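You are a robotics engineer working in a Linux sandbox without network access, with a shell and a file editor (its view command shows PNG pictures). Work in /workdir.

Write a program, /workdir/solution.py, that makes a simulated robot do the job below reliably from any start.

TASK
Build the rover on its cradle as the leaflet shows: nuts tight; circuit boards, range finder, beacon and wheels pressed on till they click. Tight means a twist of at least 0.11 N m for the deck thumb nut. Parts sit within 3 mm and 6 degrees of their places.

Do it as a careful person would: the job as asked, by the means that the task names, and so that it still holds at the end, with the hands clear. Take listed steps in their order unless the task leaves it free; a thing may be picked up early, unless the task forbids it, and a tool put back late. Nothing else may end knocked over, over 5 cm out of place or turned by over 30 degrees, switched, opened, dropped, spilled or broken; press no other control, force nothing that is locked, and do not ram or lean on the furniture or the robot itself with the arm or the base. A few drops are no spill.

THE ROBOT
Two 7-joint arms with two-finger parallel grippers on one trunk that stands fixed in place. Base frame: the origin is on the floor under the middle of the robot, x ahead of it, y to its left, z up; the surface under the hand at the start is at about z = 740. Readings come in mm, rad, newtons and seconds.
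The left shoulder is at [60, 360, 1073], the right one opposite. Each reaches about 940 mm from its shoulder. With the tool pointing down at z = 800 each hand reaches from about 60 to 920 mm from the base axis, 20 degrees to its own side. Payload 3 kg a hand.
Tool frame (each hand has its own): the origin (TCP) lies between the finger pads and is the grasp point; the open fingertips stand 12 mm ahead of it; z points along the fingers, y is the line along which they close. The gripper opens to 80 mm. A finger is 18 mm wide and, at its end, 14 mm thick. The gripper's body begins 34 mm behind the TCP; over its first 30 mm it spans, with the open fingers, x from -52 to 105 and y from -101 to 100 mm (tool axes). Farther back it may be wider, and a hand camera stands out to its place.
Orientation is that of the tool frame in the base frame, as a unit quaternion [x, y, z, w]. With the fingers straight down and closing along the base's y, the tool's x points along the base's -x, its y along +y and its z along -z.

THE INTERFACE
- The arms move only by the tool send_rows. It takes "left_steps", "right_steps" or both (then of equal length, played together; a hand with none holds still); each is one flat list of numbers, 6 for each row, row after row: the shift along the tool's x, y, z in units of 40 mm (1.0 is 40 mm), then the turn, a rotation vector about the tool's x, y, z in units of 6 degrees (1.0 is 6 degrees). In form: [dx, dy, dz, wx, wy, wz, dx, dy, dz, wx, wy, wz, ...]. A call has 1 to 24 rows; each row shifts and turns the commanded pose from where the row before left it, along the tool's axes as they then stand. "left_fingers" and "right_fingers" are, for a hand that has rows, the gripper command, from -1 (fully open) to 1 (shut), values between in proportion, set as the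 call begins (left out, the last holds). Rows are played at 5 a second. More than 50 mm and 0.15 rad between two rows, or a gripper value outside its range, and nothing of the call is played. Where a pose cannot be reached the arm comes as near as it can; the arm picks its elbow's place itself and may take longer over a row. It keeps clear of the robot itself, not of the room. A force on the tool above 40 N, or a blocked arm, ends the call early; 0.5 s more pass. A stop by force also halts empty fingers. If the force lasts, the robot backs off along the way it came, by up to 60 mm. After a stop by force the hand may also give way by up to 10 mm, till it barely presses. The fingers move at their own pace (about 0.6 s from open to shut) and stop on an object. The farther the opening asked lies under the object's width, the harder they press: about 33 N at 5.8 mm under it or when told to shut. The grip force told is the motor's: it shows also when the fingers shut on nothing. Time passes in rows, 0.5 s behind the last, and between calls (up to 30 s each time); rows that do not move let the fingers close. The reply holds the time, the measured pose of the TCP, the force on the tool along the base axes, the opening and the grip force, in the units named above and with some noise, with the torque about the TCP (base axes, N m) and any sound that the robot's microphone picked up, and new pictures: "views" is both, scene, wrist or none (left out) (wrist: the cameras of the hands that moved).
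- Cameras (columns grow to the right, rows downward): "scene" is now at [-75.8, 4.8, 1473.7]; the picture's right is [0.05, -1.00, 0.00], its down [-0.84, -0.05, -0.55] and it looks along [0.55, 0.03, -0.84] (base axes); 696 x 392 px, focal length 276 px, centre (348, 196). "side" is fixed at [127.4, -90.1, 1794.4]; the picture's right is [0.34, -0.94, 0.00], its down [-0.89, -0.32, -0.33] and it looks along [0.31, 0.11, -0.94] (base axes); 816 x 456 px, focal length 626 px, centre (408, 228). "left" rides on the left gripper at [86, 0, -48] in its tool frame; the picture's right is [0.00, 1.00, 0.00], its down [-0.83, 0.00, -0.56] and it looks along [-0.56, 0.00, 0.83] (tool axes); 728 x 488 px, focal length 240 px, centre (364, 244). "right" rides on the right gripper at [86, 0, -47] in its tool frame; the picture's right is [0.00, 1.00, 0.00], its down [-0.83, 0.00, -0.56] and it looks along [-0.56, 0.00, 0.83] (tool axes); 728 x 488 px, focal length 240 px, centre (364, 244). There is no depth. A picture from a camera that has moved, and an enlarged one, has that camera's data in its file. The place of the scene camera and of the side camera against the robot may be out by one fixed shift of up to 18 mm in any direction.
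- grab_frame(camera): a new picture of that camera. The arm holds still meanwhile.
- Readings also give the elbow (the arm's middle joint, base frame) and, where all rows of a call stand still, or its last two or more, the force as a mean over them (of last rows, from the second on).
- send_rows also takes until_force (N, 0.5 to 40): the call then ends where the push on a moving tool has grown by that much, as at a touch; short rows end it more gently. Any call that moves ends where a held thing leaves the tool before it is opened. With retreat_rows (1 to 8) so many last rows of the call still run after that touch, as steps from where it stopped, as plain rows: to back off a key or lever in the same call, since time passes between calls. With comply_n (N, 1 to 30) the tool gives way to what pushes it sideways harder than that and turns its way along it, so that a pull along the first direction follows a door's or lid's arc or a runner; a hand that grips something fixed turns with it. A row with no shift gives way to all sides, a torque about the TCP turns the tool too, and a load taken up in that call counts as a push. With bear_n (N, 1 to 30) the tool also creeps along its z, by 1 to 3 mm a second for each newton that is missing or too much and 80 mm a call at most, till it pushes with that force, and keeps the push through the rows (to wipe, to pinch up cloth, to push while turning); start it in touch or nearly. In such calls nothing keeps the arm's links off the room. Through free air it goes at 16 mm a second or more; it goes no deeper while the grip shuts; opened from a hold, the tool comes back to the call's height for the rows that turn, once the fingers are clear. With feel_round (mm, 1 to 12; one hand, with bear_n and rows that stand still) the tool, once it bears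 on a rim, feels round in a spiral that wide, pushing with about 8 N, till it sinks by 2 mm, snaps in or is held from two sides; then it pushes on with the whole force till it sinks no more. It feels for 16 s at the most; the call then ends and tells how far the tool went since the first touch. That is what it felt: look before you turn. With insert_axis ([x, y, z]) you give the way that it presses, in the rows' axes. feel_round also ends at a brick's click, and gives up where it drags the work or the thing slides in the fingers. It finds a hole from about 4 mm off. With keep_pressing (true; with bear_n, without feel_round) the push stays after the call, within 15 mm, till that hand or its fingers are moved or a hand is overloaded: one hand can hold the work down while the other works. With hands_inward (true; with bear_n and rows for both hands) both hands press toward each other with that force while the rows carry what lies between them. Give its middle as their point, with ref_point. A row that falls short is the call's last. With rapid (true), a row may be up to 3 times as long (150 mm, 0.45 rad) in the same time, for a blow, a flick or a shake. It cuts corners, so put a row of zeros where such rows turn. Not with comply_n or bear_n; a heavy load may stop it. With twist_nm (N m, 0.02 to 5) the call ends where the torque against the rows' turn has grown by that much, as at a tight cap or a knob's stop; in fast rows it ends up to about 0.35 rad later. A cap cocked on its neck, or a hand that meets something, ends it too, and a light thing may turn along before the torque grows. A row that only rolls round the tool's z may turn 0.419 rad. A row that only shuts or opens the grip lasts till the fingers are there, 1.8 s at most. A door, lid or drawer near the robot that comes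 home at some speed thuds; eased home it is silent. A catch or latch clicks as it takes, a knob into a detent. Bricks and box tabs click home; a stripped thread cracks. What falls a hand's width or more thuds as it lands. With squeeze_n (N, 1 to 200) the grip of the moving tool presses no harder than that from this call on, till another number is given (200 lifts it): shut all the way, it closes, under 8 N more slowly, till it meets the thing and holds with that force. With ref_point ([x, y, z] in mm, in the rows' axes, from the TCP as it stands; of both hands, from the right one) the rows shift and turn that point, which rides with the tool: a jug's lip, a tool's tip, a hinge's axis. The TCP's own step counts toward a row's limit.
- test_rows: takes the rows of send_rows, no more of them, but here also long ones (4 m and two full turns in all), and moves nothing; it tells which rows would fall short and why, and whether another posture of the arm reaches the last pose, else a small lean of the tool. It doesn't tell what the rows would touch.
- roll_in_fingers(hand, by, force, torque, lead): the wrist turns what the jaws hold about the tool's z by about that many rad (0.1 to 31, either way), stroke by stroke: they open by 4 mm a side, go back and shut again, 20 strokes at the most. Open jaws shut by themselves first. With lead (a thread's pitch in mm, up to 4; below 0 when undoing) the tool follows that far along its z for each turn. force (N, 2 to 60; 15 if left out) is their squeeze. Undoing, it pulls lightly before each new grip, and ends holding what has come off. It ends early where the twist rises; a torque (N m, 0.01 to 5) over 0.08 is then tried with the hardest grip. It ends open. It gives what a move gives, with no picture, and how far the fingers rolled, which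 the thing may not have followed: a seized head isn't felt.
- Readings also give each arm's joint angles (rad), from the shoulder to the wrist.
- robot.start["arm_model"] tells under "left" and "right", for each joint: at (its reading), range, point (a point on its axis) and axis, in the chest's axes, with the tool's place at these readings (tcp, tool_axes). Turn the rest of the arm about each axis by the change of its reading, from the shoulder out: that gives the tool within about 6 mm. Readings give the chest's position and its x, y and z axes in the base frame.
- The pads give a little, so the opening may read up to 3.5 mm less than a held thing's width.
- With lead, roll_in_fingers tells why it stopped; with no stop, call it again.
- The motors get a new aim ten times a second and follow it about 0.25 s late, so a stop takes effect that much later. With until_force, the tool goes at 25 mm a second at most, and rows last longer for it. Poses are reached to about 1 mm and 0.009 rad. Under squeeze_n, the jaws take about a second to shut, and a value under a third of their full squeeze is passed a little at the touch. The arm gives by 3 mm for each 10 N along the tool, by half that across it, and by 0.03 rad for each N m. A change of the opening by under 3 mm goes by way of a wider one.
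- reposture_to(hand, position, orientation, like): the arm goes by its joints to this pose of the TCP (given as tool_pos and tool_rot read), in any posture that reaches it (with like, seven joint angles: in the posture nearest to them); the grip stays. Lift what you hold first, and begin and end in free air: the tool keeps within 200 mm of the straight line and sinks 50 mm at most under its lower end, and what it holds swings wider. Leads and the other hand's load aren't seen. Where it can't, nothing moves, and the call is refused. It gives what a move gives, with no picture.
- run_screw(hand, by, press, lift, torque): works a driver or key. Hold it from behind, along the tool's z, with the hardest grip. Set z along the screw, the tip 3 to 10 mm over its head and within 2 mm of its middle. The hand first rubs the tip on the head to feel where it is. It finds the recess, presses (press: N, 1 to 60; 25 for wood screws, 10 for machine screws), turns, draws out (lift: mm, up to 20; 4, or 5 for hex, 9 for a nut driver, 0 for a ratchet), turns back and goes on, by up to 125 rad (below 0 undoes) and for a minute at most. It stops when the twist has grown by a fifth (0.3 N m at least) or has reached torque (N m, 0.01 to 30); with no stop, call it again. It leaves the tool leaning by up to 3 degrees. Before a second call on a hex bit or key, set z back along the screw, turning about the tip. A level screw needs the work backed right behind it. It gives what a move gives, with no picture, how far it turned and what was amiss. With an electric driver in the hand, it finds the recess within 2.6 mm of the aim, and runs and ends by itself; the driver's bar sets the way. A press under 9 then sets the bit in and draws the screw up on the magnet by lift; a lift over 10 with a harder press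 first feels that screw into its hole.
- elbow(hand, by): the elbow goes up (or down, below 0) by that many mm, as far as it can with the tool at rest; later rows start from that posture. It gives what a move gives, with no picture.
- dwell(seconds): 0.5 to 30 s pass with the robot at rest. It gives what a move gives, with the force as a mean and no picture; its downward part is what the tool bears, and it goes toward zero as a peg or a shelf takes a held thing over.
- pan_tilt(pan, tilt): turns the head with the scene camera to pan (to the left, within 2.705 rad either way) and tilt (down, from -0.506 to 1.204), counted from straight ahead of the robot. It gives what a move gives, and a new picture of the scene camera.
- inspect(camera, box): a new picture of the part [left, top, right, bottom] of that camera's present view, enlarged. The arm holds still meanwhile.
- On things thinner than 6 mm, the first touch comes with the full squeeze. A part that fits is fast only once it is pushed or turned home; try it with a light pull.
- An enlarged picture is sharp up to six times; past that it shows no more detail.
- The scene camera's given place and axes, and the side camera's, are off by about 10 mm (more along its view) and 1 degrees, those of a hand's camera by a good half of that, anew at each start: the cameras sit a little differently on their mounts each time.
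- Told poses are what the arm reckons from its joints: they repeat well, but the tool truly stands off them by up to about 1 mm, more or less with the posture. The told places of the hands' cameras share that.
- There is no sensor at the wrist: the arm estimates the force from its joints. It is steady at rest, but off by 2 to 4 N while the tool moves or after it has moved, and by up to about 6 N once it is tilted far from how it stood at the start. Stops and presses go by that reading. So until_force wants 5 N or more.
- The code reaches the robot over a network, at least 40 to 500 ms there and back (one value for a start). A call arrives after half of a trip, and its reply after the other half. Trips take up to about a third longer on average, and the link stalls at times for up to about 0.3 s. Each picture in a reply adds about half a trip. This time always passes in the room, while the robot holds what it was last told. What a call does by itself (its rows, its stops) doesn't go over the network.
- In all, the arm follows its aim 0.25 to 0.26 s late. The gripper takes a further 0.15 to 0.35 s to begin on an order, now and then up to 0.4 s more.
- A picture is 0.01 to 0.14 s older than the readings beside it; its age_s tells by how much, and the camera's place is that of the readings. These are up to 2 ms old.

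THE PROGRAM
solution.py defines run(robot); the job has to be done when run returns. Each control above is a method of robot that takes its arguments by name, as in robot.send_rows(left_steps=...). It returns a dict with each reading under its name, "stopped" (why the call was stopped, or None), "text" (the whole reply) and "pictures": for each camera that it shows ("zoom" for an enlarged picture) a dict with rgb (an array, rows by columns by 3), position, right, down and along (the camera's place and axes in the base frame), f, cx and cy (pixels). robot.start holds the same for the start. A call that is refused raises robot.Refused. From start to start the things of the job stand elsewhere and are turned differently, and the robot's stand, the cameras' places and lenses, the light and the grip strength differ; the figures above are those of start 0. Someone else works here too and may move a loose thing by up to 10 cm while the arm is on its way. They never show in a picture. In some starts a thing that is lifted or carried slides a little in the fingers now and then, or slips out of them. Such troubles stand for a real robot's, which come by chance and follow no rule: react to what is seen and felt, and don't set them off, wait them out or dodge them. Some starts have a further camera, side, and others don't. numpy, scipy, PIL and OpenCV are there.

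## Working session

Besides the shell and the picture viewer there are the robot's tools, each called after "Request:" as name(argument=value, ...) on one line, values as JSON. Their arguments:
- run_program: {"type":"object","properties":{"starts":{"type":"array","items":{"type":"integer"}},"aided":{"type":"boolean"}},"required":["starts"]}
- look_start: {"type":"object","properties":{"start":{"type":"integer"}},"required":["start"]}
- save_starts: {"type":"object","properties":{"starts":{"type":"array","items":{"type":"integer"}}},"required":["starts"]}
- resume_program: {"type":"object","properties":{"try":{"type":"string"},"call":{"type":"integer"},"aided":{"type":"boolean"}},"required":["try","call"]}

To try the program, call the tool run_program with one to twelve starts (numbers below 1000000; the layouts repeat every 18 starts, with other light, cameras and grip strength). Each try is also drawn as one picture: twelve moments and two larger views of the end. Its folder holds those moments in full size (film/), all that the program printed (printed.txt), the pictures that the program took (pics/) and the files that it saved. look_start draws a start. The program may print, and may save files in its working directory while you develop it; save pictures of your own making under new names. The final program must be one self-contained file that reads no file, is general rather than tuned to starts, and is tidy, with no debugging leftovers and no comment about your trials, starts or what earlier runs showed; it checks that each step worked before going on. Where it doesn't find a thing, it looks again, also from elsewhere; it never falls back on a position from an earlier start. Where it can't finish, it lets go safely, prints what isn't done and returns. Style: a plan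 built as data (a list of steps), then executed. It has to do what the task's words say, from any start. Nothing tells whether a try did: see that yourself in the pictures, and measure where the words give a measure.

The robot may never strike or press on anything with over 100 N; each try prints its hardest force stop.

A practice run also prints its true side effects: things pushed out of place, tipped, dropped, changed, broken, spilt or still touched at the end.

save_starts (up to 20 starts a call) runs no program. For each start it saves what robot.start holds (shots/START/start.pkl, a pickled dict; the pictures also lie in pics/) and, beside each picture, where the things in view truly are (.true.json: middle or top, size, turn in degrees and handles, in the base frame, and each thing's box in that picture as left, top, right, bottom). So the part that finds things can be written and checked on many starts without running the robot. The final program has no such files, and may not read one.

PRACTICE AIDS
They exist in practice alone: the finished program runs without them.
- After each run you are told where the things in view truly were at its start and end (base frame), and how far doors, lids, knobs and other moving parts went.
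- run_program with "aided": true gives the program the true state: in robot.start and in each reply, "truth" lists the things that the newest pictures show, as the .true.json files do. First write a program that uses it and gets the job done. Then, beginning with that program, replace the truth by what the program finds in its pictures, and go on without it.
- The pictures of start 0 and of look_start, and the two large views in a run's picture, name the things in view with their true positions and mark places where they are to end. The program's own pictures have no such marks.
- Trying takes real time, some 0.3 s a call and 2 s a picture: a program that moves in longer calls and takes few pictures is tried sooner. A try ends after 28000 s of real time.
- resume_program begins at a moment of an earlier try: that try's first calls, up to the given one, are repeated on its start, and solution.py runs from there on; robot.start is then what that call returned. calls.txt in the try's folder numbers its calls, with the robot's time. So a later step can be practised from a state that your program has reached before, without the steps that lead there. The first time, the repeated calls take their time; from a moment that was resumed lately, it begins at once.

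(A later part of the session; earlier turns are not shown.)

```bash
cd /workdir; cat src/g_job.py
```

```text
# ----------------------------------------------------------------------------
# The job
# ----------------------------------------------------------------------------

class Step:
    """One part of the leaflet.

    The part goes to its seat on its base, along the way given in the seat's axes; it first meets the base so many mm
    (depth) before it is home, and is then laid in, pressed on or screwed down.
    """

    def __init__(self, name, kind, base, seat, depth, finish, way=-Z):
        self.name, self.kind, self.base = name, KINDS[kind], base
        self.seat, self.depth, self.finish, self.way = seat, depth, finish, way


CORNERS = dict(zip(("rear left", "rear right", "front left", "front right"), POSTS))
PLAN = [
    Step("battery", "battery", "chassis", shift(-37, 0, 0), 6, "lay"),
    Step("left motor", "motor", "chassis", shift(30.5, 40, 11), 7, "lay"),
    Step("right motor", "motor", "chassis", shift(30.5, -40, 11) @ UPSIDE_DOWN, 7, "lay", way=Z),
    *[Step(f"{corner} spacer", "spacer", "chassis", shift(*post, 11), 31, "lay") for corner, post in CORNERS.items()],
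    Step("deck", "deck", "chassis", shift(z=22), 9, "lay"),
    *[Step(f"{corner} nut", "nut", "deck", shift(*post, 3), 6, "screw") for corner, post in CORNERS.items()],
    Step("controller", "controller", "deck", shift(z=9.5), 5, "press"),
    Step("shield", "shield", "controller", shift(-4, 0, 11.7), 6, "press"),
    Step("beacon", "beacon", "deck", shift(66, 0, 4), 7, "press"),
    Step("range finder", "finder", "deck", shift(-66, 0, 4), 7, "press"),
    *[Step(f"{side} wheel", "wheel", f"{side} motor", shift(20.5, 24.5, 0) @ turn(X, -90), 8, "press") for side in ("left", "right")]]


class Lookout:
    """Moves the arms through free air, and finds out where things are."""

    def __init__(self, robot):
        self.link = Link(robot)
        self.arms = [Arm(self.link, "left", 1), Arm(self.link, "right", -1)]
        self.scene, self.held, self.move = None, None, None

    def look(self, arm, points=None, rim=0.0):
        view = arm.look(points, rim)
        centre = view.at_height(view.size / 2, self.scene.bench[2, 3] + BOARD_TOP)
        width = view.pixel_size(centre) * view.size[0]
        arm.light = view.sort_colours(self.scene.ground(width / 60, centre, width), arm.light)
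        return view

    def travel(self, arm, pose, near=None):
        """Takes the hand to a pose by the shortest route that clears everything; the other hand goes out of the way."""
        for other in self.arms:
            if other is not arm and gap(other.pose, other.home)[0] > 30:
                self.route(other, other.home)
        self.route(arm, pose, near)

    def route(self, arm, pose, near=None):
        relief = Relief(self.scene, [self.held])
        load = moved(inverse(self.move.grip), self.held.kind.skin) if self.held and arm is self.move.arm else np.zeros((0, 3))
        (end,), (strain,) = arm.solve(pose, near)
        if not np.isfinite(strain):
            raise Trouble("a place is out of reach")
        here, there = (arm.pose, arm.joints), (pose, end)
        home = (arm.home, arm.solve(arm.home)[0][0])

        def above(stop, by):
            higher = shift(z=by) @ stop[0]
            higher[:2, 3] -= 0.25 * max(by - 60, 0) * unit(higher[:2, 3] - arm.pivots[0, :2])
            (joints,), (strain,) = arm.solve(higher, stop[1])
            return [(higher, joints)] if by and np.isfinite(strain) else []

        for via, (up, down) in itertools.product(([], [home]), ((0, 0), (50, 0), (0, 50), (50, 50), (130, 0), (0, 130), (130, 130))):
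            stops = [here] + above(here, up) + via + above(there, down) + [there]
            room = np.concatenate([relief.clearance(arm, a[1], b[1], load) for a, b in zip(stops, stops[1:])])
            if (room > np.minimum(20, np.where(np.arange(len(room)) < len(room) / 2, room[0], room[-1]) - 1)).all():
                break
        else:
            raise Trouble("no way is clear")
        for stop in stops[1:]:
            self.felt(arm.swing(*stop))

    def rise(self):
        """Lifts each hand that is low."""
        for arm in self.arms:
            height = arm.pose[2, 3] - self.scene.bench[2, 3]
            if height < 80:
                arm.glide(raised(arm.pose, 90 - height))

    def felt(self, reply):
        if reply["stopped"]:
            raise Trouble(reply["stopped"])

    def calibrate(self, arm):
        for _ in range(3):
            views = []
            for opening in (12, 80):
                arm.jaws(opening)
                views.append(arm.look(arm.pose[:3, 3], 55))
            mount, support = calibrate(views[::-1])
            if support > 0.35:
                arm.mount = mount
                return
        raise Trouble(f"the {arm.name} camera does not show the fingers")

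    def find_bench(self):
        """Finds the chassis and the leaflet from high above."""
        views, found = [], []
        for arm in self.arms:
            self.felt(arm.swing(arm.home, arm.solve(arm.home)[0][0]))
            self.calibrate(arm)
        level = 776.0
        ground = np.insert(lattice(np.arange(200, 950, 4.0), np.arange(-600, 600, 4.0)), 2, level, axis=2)
        for arm in self.arms:
            views.append(arm.look())
            arm.light = views[-1].sort_colours(ground[::3, ::3] + MAT_TOP * Z, arm.light)
            found += search(views[-1], FRAME, ground, lambda point: level - 4, lambda shape, pose: doubt(15, 8, 0.3, 8))
        merit, pose = max(found, key=lambda option: option[0], default=(0, None))
        if merit < 0.25:
            raise Trouble("the chassis is not in sight")
        self.scene = scene = Scene(settled(FRAME, pose))
        scene.leaflet = fit([(view, LEAFLET) for view in views], scene.leaflet, doubt(20, 0.5, 0.1, 3), 40)[0]
        return views

    def survey(self, offset=(0, 0, 0)):
        """Looks over the whole bench with both hands, and finds the loose parts anew."""
        scene, views, close = self.scene, [], []
        for arm in self.arms:
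            station = pointing_down((0, 0, 0), 90 * arm.side, 20)
            station[:3, 3] = moved(scene.bench, np.add((-30, 225, 370), offset) * (1, arm.side, 1)) - (station @ MOUNT)[:3, 3]
            self.travel(arm, station)
            arm.jaws(80)
            close.append(self.look(arm, scene.bench[:3, 3], 85))
            views += [self.look(arm, moved(scene.bench, (x, y * arm.side, -30)), 160) for y in (110, 370) for x in (-140, 100)]
        bare = len(scene.rover) == 1
        scene.refit_rover(close, doubt(15, 10 if bare else 1, 0.05, 3), 16)
        if bare:
            scene.bench = settled(FRAME, scene.rover["chassis"].pose)
            scene.leaflet[2, 3] = scene.bench[2, 3] + MAT_TOP
            scene.leaflet = fit([(view, LEAFLET) for view in views], scene.leaflet, doubt(20, 0.5, 0.1, 3), 16)[0]
        before, scene.loose = scene.loose, []
        for kind in KINDS.values():
            found = [Thing(kind, pose) for _, pose in scene.spot(views, kind, scene.ground())]
            found += [old for old in before if old.kind is kind and all(gap(old.pose, new.pose)[0] > 20 for new in found)]
            scene.loose += found[:kind.count - sum(part.kind is kind for part in scene.rover.values())]


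class Builder(Lookout):
    """Carries the plan out."""

    def seat(self, step):
        return self.scene.rover[step.base].pose @ step.seat

    def choose(self, step):
        """The loose part to move next, and its move: one for this step if any can be gripped, else one in its way."""
        scene = self.scene
        for offset in ((0, 0, 0), (-70, 40, -40), (50, -60, -20)):
            if not any(thing.kind is step.kind for thing in scene.loose):
                self.survey(offset)
        wanted = sorted((thing for thing in scene.loose if thing.kind is step.kind),
                        key=lambda thing: np.linalg.norm(thing.centre - self.seat(step)[:3, 3]))
        if not wanted:
            raise Trouble("the part is not to be found")
        options = [(thing, move) for thing in wanted if (move := self.plan(step, thing))]
        if options:
            return max(options, key=lambda option: option[1].direct)
        for thing in wanted:
            self.examine(thing)
            move = self.plan(step, thing)
            if move:
                return thing, move
        for thing in wanted:
            near = [other for other in scene.loose if other not in wanted and other.kind.name != "wheel"
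                    and np.linalg.norm(other.centre - thing.centre) < other.shape.radius + 90]
            for group in [[other] for other in near] + [near]:
                for other in group if group and self.plan(step, thing, group) else []:
                    move = self.plan(step, other)
                    if move:
                        return other, move
        raise Trouble("no grip is within reach")

    def plan(self, step, thing, without=()):
        """A move of the thing to the step's seat or, failing that, to a better place on the board; else None.

        Where there is no room to grip the thing squarely it is gripped askew, and turns as the fingers close.
        """
        self.scene.settle(thing)
        kind, relief, seat = thing.kind, Relief(self.scene, [thing, *without]), self.seat(step)
        if kind.name == "wheel":
            outward = thing.centre - self.scene.bench[:3, 3]
            thing.pose = max(thing.pose, thing.pose @ UPSIDE_DOWN, key=lambda pose: pose[:3, 2] @ outward)
        wanted, screwed = kind is step.kind, step.finish == "screw"
        spots, costs = free_spots(relief, self.scene, thing, self.arms[int(seat[1, 3] < 0)], 80 if wanted else 150)
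        lies = sorted((lies[0] for lies in kind.lies), key=lambda lie: -lie[2, :3] @ (seat if wanted else thing.pose)[2, :3])
        for skews in ([0], [-12, 12]):
            starts = np.vstack([shift(*thing.centre) @ turn(Z, skew) @ shift(*-thing.centre) @ thing.pose @ kind.spins for skew in skews])
            if wanted and (not screwed or thing.pose[2, 2] > 0.985):
                move = choose_move(self.arms, relief, kind, starts, seat @ kind.spins, [0] if screwed else LEANS)
                if move:
                    move.direct = True
                    return move
            for lie, slack in itertools.product(lies, sorted({0, kind.slack})):
                ways = [kind.resting(turn(Z, yaw) @ turn(Y, slack) @ lie) for yaw in range(0, 360, 45)]
                goals = np.array([shift(*spot) @ way for spot in spots for way in ways])
                move = choose_move(self.arms, relief, kind, starts, goals, LEANS, np.repeat(costs, len(ways)))
                if move:
                    return move
        return None

    def examine(self, thing):
        """Looks at the thing from near, with the hand that gets over it most easily."""
        tools = np.array([pointing_down(thing.centre + 110 * Z, yaw, lean) for yaw in ANY for lean in (-15, 0, 15)])
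        arm, tool, joints = easiest(self.arms, Relief(self.scene), tools, 80)
        self.travel(arm, tool, joints)
        arm.jaws(80)
        self.refind(arm, thing)

    def refind(self, arm, thing):
        """Looks for the thing where it should be, then round about, and gives the view. A thing that is gone is forgotten."""
        scene, shape, was = self.scene, thing.shape, thing.pose
        for within in (12 + shape.radius / 4, 130):
            view = self.look(arm, thing.centre, 0.9 * shape.radius + max(within, 35))
            found = scene.spot([view], thing.kind, scene.ground(1.5, thing.centre, within + shape.radius), [thing])
            found.append(rated(view, shape, best_fit([(view, shape)], was, scene.leeway(shape, was), 4), view.covered()))
            merit, pose = max(found, key=lambda option: option[0])
            if merit > thing.kind.least_merit:
                thing.pose = pose
                return view
        scene.loose.remove(thing)
        raise Lost("the part is not where it was")

    def approach(self, step, thing):
        """Goes over the thing and looks at it, till the move that suits it starts beneath the hand; gives the views."""
        views = []
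        for _ in range(5):
            move, arm, was = self.move, self.move.arm, thing.centre
            over = np.array([raised(move.start @ move.grip, by) for by in np.linspace(110, 55, 5)])
            self.travel(arm, over[np.isfinite(arm.solve(over, move.start_joints)[1]).argmax()], move.start_joints)
            arm.jaws(move.width + PICK_SPARE)
            view = self.refind(arm, thing)
            views = [*views, view] if np.linalg.norm(thing.centre - was) < 8 else [view]
            if len(views) > 1:
                self.scene.refit(views, thing, self.scene.leeway(thing.shape, thing.pose), 4)
            if len(views) > 2 and gap(thing.kind.aligned(thing.pose, move.start), move.start)[1] < 20:
                return views
            better = self.plan(step, thing)
            if not better:
                raise Trouble("no grip is within reach")
            self.move, (aside, askew) = better, gap(arm.pose, raised(better.start @ better.grip, 85))
            if (better.arm, better.width) == (arm, move.width) and aside < 45 and askew < 20 and (
                    np.abs(better.start_joints - move.start_joints).max() < 0.6):
                return views
        raise Trouble("the part does not stay put")

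    def pick(self, step):
        """Takes hold of the next part and lifts it."""
        thing, self.move = self.choose(step)
        views, move, scene = self.approach(step, thing), self.move, self.scene
        arm = move.arm
        self.felt(arm.glide(raised(move.start @ move.grip, 40)))
        views.append(self.look(arm, thing.corners, 12))
        scene.refit(views, thing, scene.leeway(thing.shape, thing.pose), 3)
        if belied(views[-1], thing.shape, thing.pose):
            raise Trouble("the part has moved")
        thing.pose = thing.kind.aligned(settled(thing.kind, thing.pose), move.start)
        tool = shift(*thing.centre - moved(move.start, thing.shape.middle)) @ move.start @ move.grip
        self.felt(arm.glide(raised(tool, 22)))
        if arm.glide(tool, until_force=8)["stopped"]:
            if gap(arm.pose, tool)[0] > 3.5:
                raise Trouble("the fingers came down on something")
            arm.glide(raised(arm.pose, 1))
        arm.jaws(0)
        if not move.gripping():
            arm.jaws(move.width + PICK_SPARE)
            raise Trouble("the grip missed")
        move.close_on(thing.pose)
        self.held = thing
        self.felt(arm.glide(raised(arm.pose, 60)))

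    def sight(self, step, views):
        """Brings the rover's pose, and above all that of the step's base, in line with the views."""
        scene = self.scene
        if scene.refit_rover(views, doubt(2, 1.5, 0.3, 0.6), 4) or scene.refit_rover(views, doubt(6, 1.5, 0.3, 2), 12, 0.35):
            scene.refit(views, scene.rover[step.base], doubt(0.4, 0.2, 0.2, 0.3), 1.2)

    def check_grip(self, *others):
        """Measures how the part sits in the fingers, in a picture that also shows the other points.

        The part is taken to have slid only if that explains the picture clearly better.
        """
        move, thing = self.move, self.held
        if not move.gripping():
            raise Trouble("the part has slipped out")
        thing.pose = move.part
        view, fits = self.look(move.arm, np.vstack([thing.corners, *others]), 22), []
        for spread, reach, least in ((((1.5, 0.5), 2, 0.7, 0.7), 3, 0.0), (((2, 0.6), 3, (2, 6), 2), 6, 0.12)):
            thing.pose = move.part
            support = self.scene.refit([view], thing, doubt(*spread, view.tool[:3, :3]), reach, view.tool @ inverse(move.taken))
            fits += [(support - least, thing.pose)] * int(support > 0.27)
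        if not fits:
            raise Trouble("the part does not sit right in the fingers")
        thing.pose = max(fits, key=lambda option: option[0])[1]
        move.grip = inverse(thing.pose) @ view.tool
        view.hand = view.hand + [(thing.shape, thing.pose)]
        return view

    def way(self, step):
        return self.seat(step)[:3, :3] @ step.way

    def tool_at(self, step, short):
        """The tool pose that holds the part so many mm short of its seat."""
        return shift(*-short * self.way(step)) @ step.kind.aligned(self.seat(step), self.move.goal) @ self.move.grip

    def short(self, step):
        """How far the held part is from its seat, along its way."""
        return (self.seat(step) - self.move.part)[:3, 3] @ self.way(step)

    def brace(self, step):
        """Holds the board down with the free hand, near the line of a sideways push, so that it does not slide."""
        arm, = (arm for arm in self.arms if arm is not self.move.arm)
        spots = np.insert(lattice(np.arange(-125, 101, 25), arm.side * np.arange(140, 301, 40)), 2, BOARD_TOP + 15, axis=2)
        spots = moved(self.scene.bench, spots.reshape(-1, 3)) - self.seat(step)[:3, 3]
        spots = np.repeat(spots[np.linalg.norm(spots, axis=1) > 270], 8, axis=0)
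        tools = np.array([pointing_down(self.seat(step)[:3, 3] + spot, 45 * i) for i, spot in enumerate(spots)])
        _, tool, joints = easiest([arm], Relief(self.scene), tools, 25, np.linalg.norm(np.cross(spots, self.way(step)), axis=1) / 100)
        arm.jaws(25)
        self.route(arm, raised(tool, 50), joints)
        self.felt(arm.glide(raised(tool, 8)))
        arm.glide(raised(tool, -8), 2.0, until_force=6)
        arm.bear(-Z, 20, 1, keep_pressing=True)

    def line_up(self, step):
        """Brings the held part to just before its base, by two pictures of both."""
        arm, views = self.move.arm, []
        for short, over in ((5, 35), (7, 0)):
            self.felt(arm.glide(raised(self.tool_at(step, step.depth + short), over)))
            views.append(self.check_grip(moved(self.seat(step), step.kind.shape.corners)))
            self.sight(step, views)
        self.felt(arm.glide(self.tool_at(step, step.depth + 4)))

    def lay(self, step):
        """Lets the part find its way down, if it has not; tells whether it is down."""
        short = self.short(step)
        if short > 1.8:
            self.move.arm.bear(self.way(step), 10, 1, **({"feel_round": 3} if short > 3 else {}))
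        return self.short(step) < 2.5

    def press(self, step):
        """Presses the part on, if it has not clicked yet; tells whether it has clicked."""
        arm, way = self.move.arm, self.way(step)
        if not self.link.clicks:
            arm.bear(way, 16, 1, feel_round=3)
        if not self.link.clicks and self.short(step) < step.depth - 2:
            arm.glide(shift(*6 * way) @ arm.pose, 1.0, until_force=25)
        return self.link.clicks > 0

    def screw(self, step):
        """Sets the nut on its post and runs it down till it takes the twist; tells whether it found the post.

        The hand wanders while it rolls, so it is set back round the nut after every few strokes.
        """
        arm = self.move.arm
        nut = inverse(self.move.grip)
        if np.linalg.norm(nut[:2, 3]) > 1.8 or tilt(nut) > 4:
            raise Trouble("the nut is askew in the fingers")
        arm.bear(self.way(step), 8, 1, feel_round=3)
        if not 2 < self.short(step) < 7.5:
            return False
        station = (*self.move.part[:2, 3], self.seat(step)[2, 3] + 18.5)
        self.held, rolled, stops = None, 0.0, 0
        for by in [6.5] + [13] * 11:
            reply = self.link.call("roll_in_fingers", hand=arm.name, by=by, force=20, torque=0.17, lead=0.8)
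            rolled += reply["fingers rolled"]
            if "twist" in (reply["stopped"] or ""):
                stops += 1
                if rolled < 25:
                    raise Stuck("the nut jams before it is down")
                if reply["fingers rolled"] < 0.3 or stops > 3:
                    return True
            arm.jaws(31)
            arm.glide(pointing_down(station, np.degrees(np.arctan2(-arm.pose[0, 1], arm.pose[1, 1]))), until_force=8)
        raise Stuck("the nut does not get tight")

    def check_seated(self, step, thing):
        """Makes sure by sight, from a second place if need be, that a part sits on its seat."""
        arm, views, spread = self.move.arm, [], doubt(0.6, 0.6, 2, 2)
        spread[:3, :3] += 4 * np.outer(self.way(step), self.way(step))
        for _ in range(2):
            views.append(self.look(arm, thing.corners, 25))
            self.sight(step, views)
            seat = thing.pose = step.kind.aligned(self.seat(step), thing.pose)
            support = self.scene.refit(views, thing, spread, 4)
            aside, askew = gap(thing.pose, step.kind.aligned(seat, thing.pose))
            if support > 0.25 and aside < 2.8 and askew < 6:
                return
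            arm.glide(raised(arm.pose, 35))
        raise Trouble("the part is not home")

    def insert(self, step):
        """Brings the held part home. One that is pressed on is known to be so by its click, a nut by its twist."""
        move, arm, thing = self.move, self.move.arm, self.held
        self.travel(arm, raised(self.tool_at(step, step.depth + 5), 45), move.goal_joints)
        if abs(self.way(step)[2]) < 0.5:
            self.brace(step)
        for _ in range(4):
            self.line_up(step)
            self.link.clicks = 0
            arm.glide(self.tool_at(step, -3), 2.0, until_force=8)
            if getattr(self, step.finish)(step):
                break
            self.felt(arm.glide(shift(*(self.short(step) - step.depth - 6) * self.way(step)) @ arm.pose, 4.0))
        else:
            raise Trouble("the part does not go in")
        thing.pose = step.kind.aligned(self.seat(step), move.part)
        self.release()
        if step.finish == "lay":
            self.check_seated(step, thing)
        self.scene.loose.remove(thing)
        self.scene.rover[step.name] = thing
        self.rise()

    def release(self):
        arm = self.move.arm
        if arm.opening < self.move.width + 3:
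            arm.jaws(self.move.width + RELEASE_SPARE)
        self.held = None
        arm.glide(raised(arm.pose, 45))

    def set_down(self, goal, joints):
        move, arm, thing = self.move, self.move.arm, self.held
        self.travel(arm, raised(goal @ move.grip, 55), joints)
        self.felt(arm.glide(raised(goal @ move.grip, 20)))
        with contextlib.suppress(Trouble):
            self.check_grip()
        arm.glide(shift(z=-5) @ goal @ move.grip, 2.0, until_force=6)
        thing.pose = move.part
        self.release()

    def recover(self):
        """Leaves the hands empty and in free air; a part that has slipped out is looked for beneath the hand."""
        scene, move, thing = self.scene, self.move, self.held
        slipped = thing and not move.gripping()
        if slipped:
            self.held, below = None, move.part[:3, 3]
            thing.pose = move.start
            if np.linalg.norm((below - thing.centre)[:2]) > 40:
                thing.pose = shift(*below[:2], scene.floor(below)) @ thing.kind.lies[0][0]
        self.rise()
        if slipped:
            self.refind(move.arm, thing)
        elif thing:
            self.set_down(move.start, move.start_joints)

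    def fit_part(self, step):
        """Brings a part home, by way of the board where it first needs another grip, and tries otherwise after a trouble."""
        troubles, trouble, self.move = 0, None, None
        for arm in self.arms:
            arm.shunned = []
        for _ in range(16):
            try:
                if trouble:
                    self.recover()
                    if isinstance(trouble, Lost) or troubles % 3 == 0:
                        self.survey()
                    trouble = None
                self.pick(step)
                if self.move.direct:
                    return self.insert(step)
                self.set_down(self.move.goal, self.move.goal_joints)
            except Stuck:
                raise
            except Trouble as new:
                troubles, trouble = troubles + 1, new
                if self.move:
                    self.move.arm.shunned.append((self.move.goal if self.held else self.move.start) @ self.move.grip)
        raise trouble or Trouble("the part could not be brought to its place")

    def withdraw(self):
        """Puts down whatever is held, and takes both hands clear of the work."""
        for _ in range(3):
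            with contextlib.suppress(Trouble):
                if self.scene:
                    self.recover()
                    self.travel(self.arms[0], self.arms[0].home)
                return


def run(robot):
    builder, to_do = Builder(robot), list(PLAN)
    try:
        builder.find_bench()
        builder.survey()
        while to_do:
            builder.fit_part(to_do[0])
            to_do.pop(0)
    except Trouble as trouble:
        print(f"Not done ({trouble}):", ", ".join(step.name for step in to_do))
    builder.withdraw()
```

```bash
cd /workdir; cat src/e_arm.py src/f_plan.py
```

```text
# ----------------------------------------------------------------------------
# The arms
# ----------------------------------------------------------------------------

class Trouble(Exception):
    """A step did not go as it should."""


class Lost(Trouble):
    """A part is not where it was thought to be."""


class Stuck(Trouble):
    """A part is half way in, and cannot be tried anew."""


class Link:
    """The robot, with its latest readings."""

    def __init__(self, robot):
        self.robot, self.readings, self.clicks = robot, dict(robot.start), 0

    def call(self, control, **arguments):
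        try:
            reply = getattr(self.robot, control)(**arguments)
        except self.robot.Refused as refusal:
            raise Trouble(f"{control} was refused: {refusal}") from None
        self.readings.update(reply)
        self.clicks += "snap" in str(reply.get("heard"))
        return reply


def pointing_down(place, yaw=0.0, lean=0.0):
    """A tool pose with the fingers down; a lean above zero raises the camera's side."""
    return shift(*place) @ turn(Z, yaw) @ turn(Y, 180 + lean)


class Arm:
    ROW_SHIFT, ROW_TURN = 40.0, np.radians(6)

    def __init__(self, link, name, side):
        self.link, self.name, self.side = link, name, side
        start = link.readings
        model = start["arm_model"][name]
        chest = frame(start["chest position"], np.array(start["chest axes"]).T)
        self.rest, self.limits = np.array(model["at"]), np.array(model["range"]).T
        self.pivots, self.axes = moved(chest, model["point"]), unit(np.array(model["axis"]) @ chest[:3, :3].T)
        self.flange = chest @ frame(model["tcp"], Rotation.from_matrix(np.array(model["tool_axes"]).T).as_matrix())
        self.lens = start["pictures"][name]
        self.mount, self.light, self.shunned = MOUNT, np.zeros(3), []
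        self.home = pointing_down((400, 400 * side, 1180), -25 * side)

    def reading(self, what):
        return self.link.readings[f"{self.name}_{what}"]

    @property
    def pose(self):
        return frame(self.reading("tool_pos"), Rotation.from_quat(self.reading("tool_rot")).as_matrix())

    @property
    def joints(self):
        return np.array(self.reading("joint angles"))

    @property
    def opening(self):
        return self.reading("gripper_width")

    def forward(self, joints):
        """For rows of joint angles: the tool poses, and each joint's place and axis."""
        chain = np.tile(np.eye(4), (len(joints), 1, 1))
        places, axes = [], []
        for pivot, axis, angle in zip(self.pivots, self.axes, (joints - self.rest).T):
            places.append(chain[:, :3, :3] @ pivot + chain[:, :3, 3])
            axes.append(chain[:, :3, :3] @ axis)
            chain[:, :3, :3] = chain[:, :3, :3] @ Rotation.from_rotvec(np.outer(angle, axis)).as_matrix()
            chain[:, :3, 3] = places[-1] - chain[:, :3, :3] @ pivot
        return chain @ self.flange, np.stack(places, 1), np.stack(axes, 1)

    def solve(self, poses, near=None):
        """Joint angles with the elbow up for each tool pose, and a strain (infinite where out of reach)."""
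        poses = np.reshape(poses, (-1, 4, 4))
        low, high = self.limits + [[0.1, 0.1, 0.1, 0.4, 0.1, 0.25, 0.1], [-0.1] * 7]
        if near is None:
            joints = np.tile([0, 0.3, 0, 2.0, 0, 0.9, 0], (len(poses), 1))
            outward = poses[:, :3, 3] - 200 * poses[:, :3, 2] - self.pivots[0]
            joints[:, 0] = self.axes[0, 2] * np.arctan2(outward[:, 1], outward[:, 0])
            tools, _, axes = self.forward(joints)
            have, want = tools[:, :3, 1], poses[:, :3, 1]
            roll = np.arctan2((np.cross(have, want) * axes[:, 6]).sum(1), (have * want).sum(1))
            middle = (low[6] + high[6]) / 2
            joints[:, 6] = (roll - middle + np.pi) % (2 * np.pi) - np.pi + middle
        else:
            joints = np.array(np.broadcast_to(near, (len(poses), 7)))
        for settle in np.arange(20) >= 14:
            tools, places, axes = self.forward(joints)
            miss = np.c_[(poses - tools)[:, :3, 3] / 300,
                         Rotation.from_matrix(poses[:, :3, :3] @ tools[:, :3, :3].transpose(0, 2, 1)).as_rotvec()]
            slopes = np.concatenate([np.cross(axes, tools[:, None, :3, 3] - places) / 300, axes], 2)
            normal, pull = slopes @ slopes.transpose(0, 2, 1) + 1e-3 * np.eye(7), slopes @ miss[..., None]
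            normal[:, 2, 2] += 0.01
            pull[:, 2, 0] -= 0.0 if settle else 0.01 * joints[:, 2]
            step = np.linalg.solve(normal, pull)[..., 0]
            joints = np.clip(joints + step / np.maximum(1, 2 * np.abs(step).max(1, keepdims=True)), low, high)
        room = np.minimum(joints - low, high - joints)
        strain = ((1 - room / [0.3, 0.3, 0.3, 0.3, 0.3, 0.4, 0.6]).clip(0) ** 2).sum(1) + joints[:, 2] ** 2 + 0.3 * joints[:, 4] ** 2
        return joints, np.where((np.linalg.norm(miss, axis=1) < 0.004) & (np.abs(joints[:, 2]) < 0.6), strain, np.inf)

    def swing(self, pose, joints):
        """Goes through free air by the joints."""
        return self.link.call("reposture_to", hand=self.name, position=pose[:3, 3].tolist(), like=joints.tolist(),
                              orientation=Rotation.from_matrix(pose[:3, :3]).as_quat().tolist())

    def rows(self, rows, opening=None, **options):
        if opening is not None:
            options[self.name + "_fingers"] = float(np.clip(1 - opening / 40, -1, 1))
        return self.link.call("send_rows", **{self.name + "_steps": np.ravel(rows).tolist()}, **options)

    def glide(self, pose, stride=25.0, **options):
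        """Goes straight to the pose, by so many mm a row at the most."""
        twist = twist_between(self.pose, pose)
        count = int(np.clip(np.ceil(max(np.linalg.norm(twist[:3]) / stride, np.linalg.norm(twist[3:]) / 0.1)), 1, 24))
        axes = [nudged(self.pose, twist * i / count)[:3, :3] for i in range(count)]
        return self.rows([np.r_[twist[:3] @ a / self.ROW_SHIFT, twist[3:] @ a / self.ROW_TURN] / count for a in axes], **options)

    def jaws(self, opening):
        """Sets the opening; a small change goes by way of a wider one, and so takes longer."""
        change = abs(min(opening, 80) - self.opening)
        if change > 1:
            self.rows(np.zeros((1 if change > 4 else 8, 6)), opening)

    def bear(self, way, force, seconds, **options):
        """Pushes along a direction of the base frame."""
        return self.rows(np.zeros((round(5 * seconds), 6)), bear_n=force, insert_axis=(way @ self.pose[:3, :3]).tolist(), **options)

    def look(self, points=None, rim=0.0):
        """A picture from the hand's camera: all of it, or enlarged to the points and so many mm round them."""
        if points is None:
            picture = self.link.call("grab_frame", camera=self.name)["pictures"][self.name]
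        else:
            whole = np.array(self.lens["rgb"].shape[1::-1])
            local = moved(inverse(self.pose @ self.mount), np.reshape(points, (-1, 3)))
            scale = self.lens["f"] / local[:, 2:].clip(10)
            low, high = (end((self.lens["cx"], self.lens["cy"]) + scale * (local[:, :2] + sign * rim), axis=0).clip(0, whole)
                         for end, sign in ((np.min, -1), (np.max, 1)))
            half = whole / 2 * max(((high - low) / whole).max(), 1 / 6)
            middle = np.clip((low + high) / 2, half, whole - half)
            box = np.round(np.r_[middle - half, middle + half]).astype(int).tolist()
            picture = self.link.call("inspect", camera=self.name, box=box)["pictures"]["zoom"]
        axes = Rotation.from_matrix(np.array([picture[k] for k in ("right", "down", "along")]).T).as_matrix()
        tool = frame(self.reading("tool_pos"), axes @ MOUNT[:3, :3].T)
        return View(picture, tool, self.mount, self.opening)


# ----------------------------------------------------------------------------
# Choosing grips and paths
# ----------------------------------------------------------------------------


def leading_points(shape, fine, coarse, limit):
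    """Points on a part of the hand: close together ahead of a limit along the tool, wider apart behind it."""
    ahead, behind = shape.skin(fine), shape.skin(coarse)
    return np.vstack([ahead[ahead[:, 2] > limit], behind[behind[:, 2] <= limit]])


FINGER_POINTS, HAND_POINTS = leading_points(FINGER, 2.5, 5, -2), leading_points(HAND, 9, 22, -85)
PAD = np.array([(x, z) for x in range(-8, 9) for z in np.arange(-4.5, 12) if abs(x) + z < 18.5])
PICK_SPARE, RELEASE_SPARE = 7.0, 5.0
LEANS = range(-100, 101, 5)


def finger_points(*openings):
    return np.vstack([moved(pose, FINGER_POINTS) for opening in openings for pose in finger_poses(min(opening, 80))])


def raised(tool, by):
    """The tool pose moved upward, as far as that is possible without pushing along the line on which the fingers close."""
    across = tool[..., :3, 1]
    higher = tool.copy()
    higher[..., :3, 3] += by * unit(Z - across * across[..., 2:])
    return higher


class Relief:
    """The heights on the bench, mm by mm, in layers that are widened by ever greater margins."""

    def __init__(self, scene, without=()):
        self.corner, self.size = scene.bench[:2, 3] - (400, 800), np.array([1000, 1600])
        heights, self.layers, widened = np.zeros(self.size, np.float32), {}, 0
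        for shape, pose in [(shape, scene.bench) for shape in (ROOM, TABLE, FIXTURES)] + scene.standing(without):
            self.paint(heights, shape, shift(*-self.corner) @ pose)
        for margin in (1, 2, 3, 4, 6, 13):
            heights = cv2.dilate(heights, cv2.getStructuringElement(cv2.MORPH_ELLIPSE, (2 * (margin - widened) + 1,) * 2))
            self.layers[margin], widened = heights, margin

    def paint(self, heights, shape, pose):
        normals = shape.normals @ pose[:3, :3].T
        planes = np.c_[normals, shape.offsets + normals @ pose[:3, 3]]
        for hull, (a, b) in zip(shape.hulls, shape.spans):
            points = moved(pose, hull)
            cells = points[:, :2].round().astype(np.int32)
            low, high = cells.min(0).clip(0, self.size - 1), cells.max(0).clip(0, self.size - 1) + 1
            x, y = np.ogrid[low[0]:high[0], low[1]:high[1]]
            top = np.full(high - low, points[:, 2].max(), np.float32)
            for nx, ny, nz, offset in planes[a:b][planes[a:b, 2] > 0.1]:
                np.minimum(top, (offset - nx * x - ny * y) / nz, out=top)
            inside = cv2.fillConvexPoly(np.zeros(top.shape, np.uint8), cv2.convexHull((cells - low)[:, ::-1].copy()), 1)
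            area = heights[low[0]:high[0], low[1]:high[1]]
            np.maximum(area, top * inside, out=area)

    def headroom(self, points, *margins):
        """For sets of points and each margin: how far the lowest stays above whatever comes that near sideways."""
        i, j = ((points[..., k] - self.corner[k] + 0.5).astype(np.int32).clip(0, self.size[k] - 1) for k in (0, 1))
        cells = i * self.size[1] + j
        return np.array([(points[..., 2] - self.layers[margin].take(cells)).min(-1) for margin in margins])

    def crowding(self, tools, openings):
        """How tightly the hand sits among things at each tool pose; infinite where it would touch."""
        close, *wider = self.headroom(carried(tools, finger_points(*openings)), 1, 2, 3, 4, 6)
        hand, easy, roomy = self.headroom(carried(tools, HAND_POINTS), 3, 6, 13)
        cost = 0.3 * (2 - close).clip(0) + np.dot([0.8, 0.5, 0.4, 0.3], np.less(wider, 0.6)) + 0.2 * (6 - easy).clip(0, 10) + 0.4 * (roomy < 10)
        return np.where((close > 0.6) & (hand > 2), cost, np.inf)

    def clearance(self, arm, start, end, load):
        """The least headroom of the hand and its load at each stage of a move from joint angles to joint angles."""
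        tools = arm.forward(np.linspace(start, end, 8 + int(25 * np.abs(end - start).max())))[0]
        tools[:, :3, 3] += (arm.pose - arm.forward(arm.joints[None])[0][0])[:3, 3]
        return self.headroom(carried(tools, np.vstack([HAND_POINTS[::2], finger_points(arm.opening)[::6], load])), 13)[0]


class Move:
    """A way to carry a part: the arm, the tool's pose on the part, and the part's pose and the joints at both ends."""

    def __init__(self, arm, grip, width, poses, joints, taking):
        self.arm, self.grip, self.taken, self.width, self.direct, self.taking = arm, grip, grip, width, False, taking
        (self.start, self.goal), (self.start_joints, self.goal_joints) = poses, joints

    @property
    def part(self):
        return self.arm.pose @ inverse(self.grip)

    def gripping(self):
        return -5 < self.arm.opening - self.width < 2.5

    def close_on(self, pose):
        """Notes the grip on a part at this pose; the closing fingers centre the part and turn it square to themselves."""
        part, middle = inverse(self.arm.pose) @ pose, moved(self.grip, (0, 0, 8))
        square = nudged(part, twist_between(part, inverse(self.grip)) * [0, 0, 0, 1, 0, 1])
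        square[:3, 3] += moved(part, middle) * [1, 0, 1] - moved(square, middle)
        self.start, self.grip, self.taken = pose, inverse(square), inverse(square)


def slant(tools):
    """The cost of tool poses that do not point straight down."""
    lean, roll = np.degrees(np.arccos(-tools[..., 2, 2].clip(-1, 1))), np.abs(tools[..., 2, 1])
    return np.where((lean < 56) & (roll < 0.55), lean / 40 + lean.clip(0, 4) / 30 + 2 * roll, np.inf)


def grip_holds(shape, grip, width):
    """Whether both pads bear on a stretch of the part and reach well past where it is widest, while the hand stays off it."""
    def bearing(pad, sunk):
        return min((shape.distance(moved(grip, np.insert(pad, 1, side * (width / 2 - sunk), axis=1))) < 0).sum() for side in SIDES)

    hand = moved(grip, HAND_POINTS)
    hand = hand[np.linalg.norm(hand - shape.middle, axis=1) < shape.radius + 4]
    return (shape.distance(hand).min(initial=9) > 3 and shape.distance(moved(grip, finger_points(width + 1.6))).min() > 0
            and bearing(PAD, 1.5) >= 12 and bearing(PAD[PAD[:, 1] < 8.6], 0.35) > 0)


def stances(arms, relief, tools, widths, spare):
    """For each arm: the cost of each tool pose (by grip and spin) and the joint angles there.

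    An arm does not swing far across the trunk, and dislikes poses near those at which it has had trouble.
    """
    costs = slant(tools)
    costs[costs > costs.min(1, keepdims=True) + 0.6] = np.inf
    for cost, poses, width in zip(costs, tools, widths):
        some = np.isfinite(cost)
        cost[some] += relief.crowding(poses[some], (width, width + spare))
    for arm in arms:
        wrists = tools[..., :3, 3] - 200 * tools[..., :3, 2] - arm.pivots[0]
        some = np.isfinite(costs) & (np.linalg.norm(wrists, axis=-1) < 830)
        total, joints = np.full(costs.shape, np.inf), np.zeros(costs.shape + (7,))
        if some.any():
            joints[some], strain = arm.solve(tools[some])
            total[some] = costs[some] + strain + 0.5 * arm.solve(raised(tools[some], 60), joints[some])[1]
        total[joints[..., 0] > 1.05] = np.inf
        for bad in arm.shunned:
            apart, askew = ((tools - bad)[..., :3, 3] ** 2).sum(-1), ((tools - bad)[..., :3, :3] ** 2).sum((-1, -2))
            total += np.exp(-apart / 60 ** 2) * (0.7 + 1.3 * np.exp(-askew / 0.72))
        yield total + (-arm.side * tools[..., 1, 3] / 250).clip(0) ** 2, joints


def easiest(arms, relief, tools, opening, dislike=0.0):
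    """The arm, tool pose and joint angles that suit best among the tool poses, each of which may come with a cost."""
    costs, joints = (np.array(values)[:, 0] for values in zip(*stances(arms, relief, tools[None], [opening], 0)))
    if not np.isfinite(costs).any():
        raise Trouble("a place is out of reach")
    i, j = np.unravel_index((costs + dislike).argmin(), costs.shape)
    return arms[i], tools[j], joints[i, j]


def choose_move(arms, relief, kind, starts, goals, leans, dislike=0.0):
    """The easiest way to bring a part from one of the start poses to one of the goal poses, or None."""
    extra, grips, widths = map(np.array, zip(*[
        (0.08 * abs(depth - depths[0]) + 0.15 * (width != kind.holds[0][1]), hold @ flip @ turn(Y, 180 + lean) @ shift(z=-depth), width)
        for hold, width, depths in kind.holds for flip, lean, depth in itertools.product((UPRIGHT, HALF_TURN), leans, depths)]))
    takes, leaves = starts @ grips[:, None], goals @ grips[:, None]
    least = extra + slant(takes).min(1) + slant(leaves).min(1)
    order, best, move = list(np.argsort(least)), np.inf, None
    while order and least[order[0]] + 0.8 < best:
        batch, order = [g for g in order[:8] if least[g] < np.inf and grip_holds(kind.shape, grips[g], widths[g])], order[8:]
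        for arm, (taking, first) in zip(arms, stances(arms, relief, takes[batch], widths[batch], PICK_SPARE)):
            taking += extra[batch, None] + 0.4 * np.abs(first - arm.joints).max(-1).clip(0, 1)
            hopeful = taking.min(1) < best
            chosen, taking, first = np.array(batch, int)[hopeful], taking[hopeful], first[hopeful]
            (leaving, last), = stances([arm], relief, leaves[chosen], widths[chosen], RELEASE_SPARE)
            total = taking[..., None] + (leaving + dislike)[:, None] + 0.08 * np.abs(first[:, :, None, 6] - last[:, None, :, 6])
            if total.min(initial=np.inf) < best:
                g, i, j = np.unravel_index(total.argmin(), total.shape)
                best = total[g, i, j]
                move = Move(arm, grips[chosen[g]], widths[chosen[g]], (starts[i], goals[j]), (first[g, i], last[g, j]), taking[g, i])
    return move


def free_spots(relief, scene, thing, arm, away):
    """Empty places on the board, so far away from the thing, each with a cost for tall neighbours and an awkward reach."""
    spots = moved(scene.bench, np.insert(lattice(np.arange(-180, 101, 10), np.arange(-320, 321, 10)), 2, BOARD_TOP, axis=2))
    spots = spots[(scene.past_board(spots) < -thing.shape.radius - 10) & (np.linalg.norm(spots - thing.centre, axis=2) > away)]
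    cells = tuple((spots[:, :2] - relief.corner).astype(int).T)
    room, elbow_room = (cv2.distanceTransform((relief.layers[1] < spots[0, 2] + height).astype(np.uint8), cv2.DIST_L2, 5)[cells]
                        for height in (1, 27))
    ahead, aside = (spots - arm.pivots[0]).T[:2]
    costs = (((np.hypot(ahead, aside) - 520) / 200) ** 2 + 15 * (np.arctan2(-arm.side * aside, ahead) - 0.8).clip(0)
             + (130 - elbow_room).clip(0) / 40 + (thing.shape.radius + 40 - room).clip(0) / 20)
    chosen = []
    for i in np.argsort(costs):
        if room[i] > thing.shape.radius + 15 and all(np.linalg.norm(spots[i] - spots[j]) > 90 for j in chosen):
            chosen.append(i)
    return spots[chosen[:8]], costs[chosen[:8]]
```

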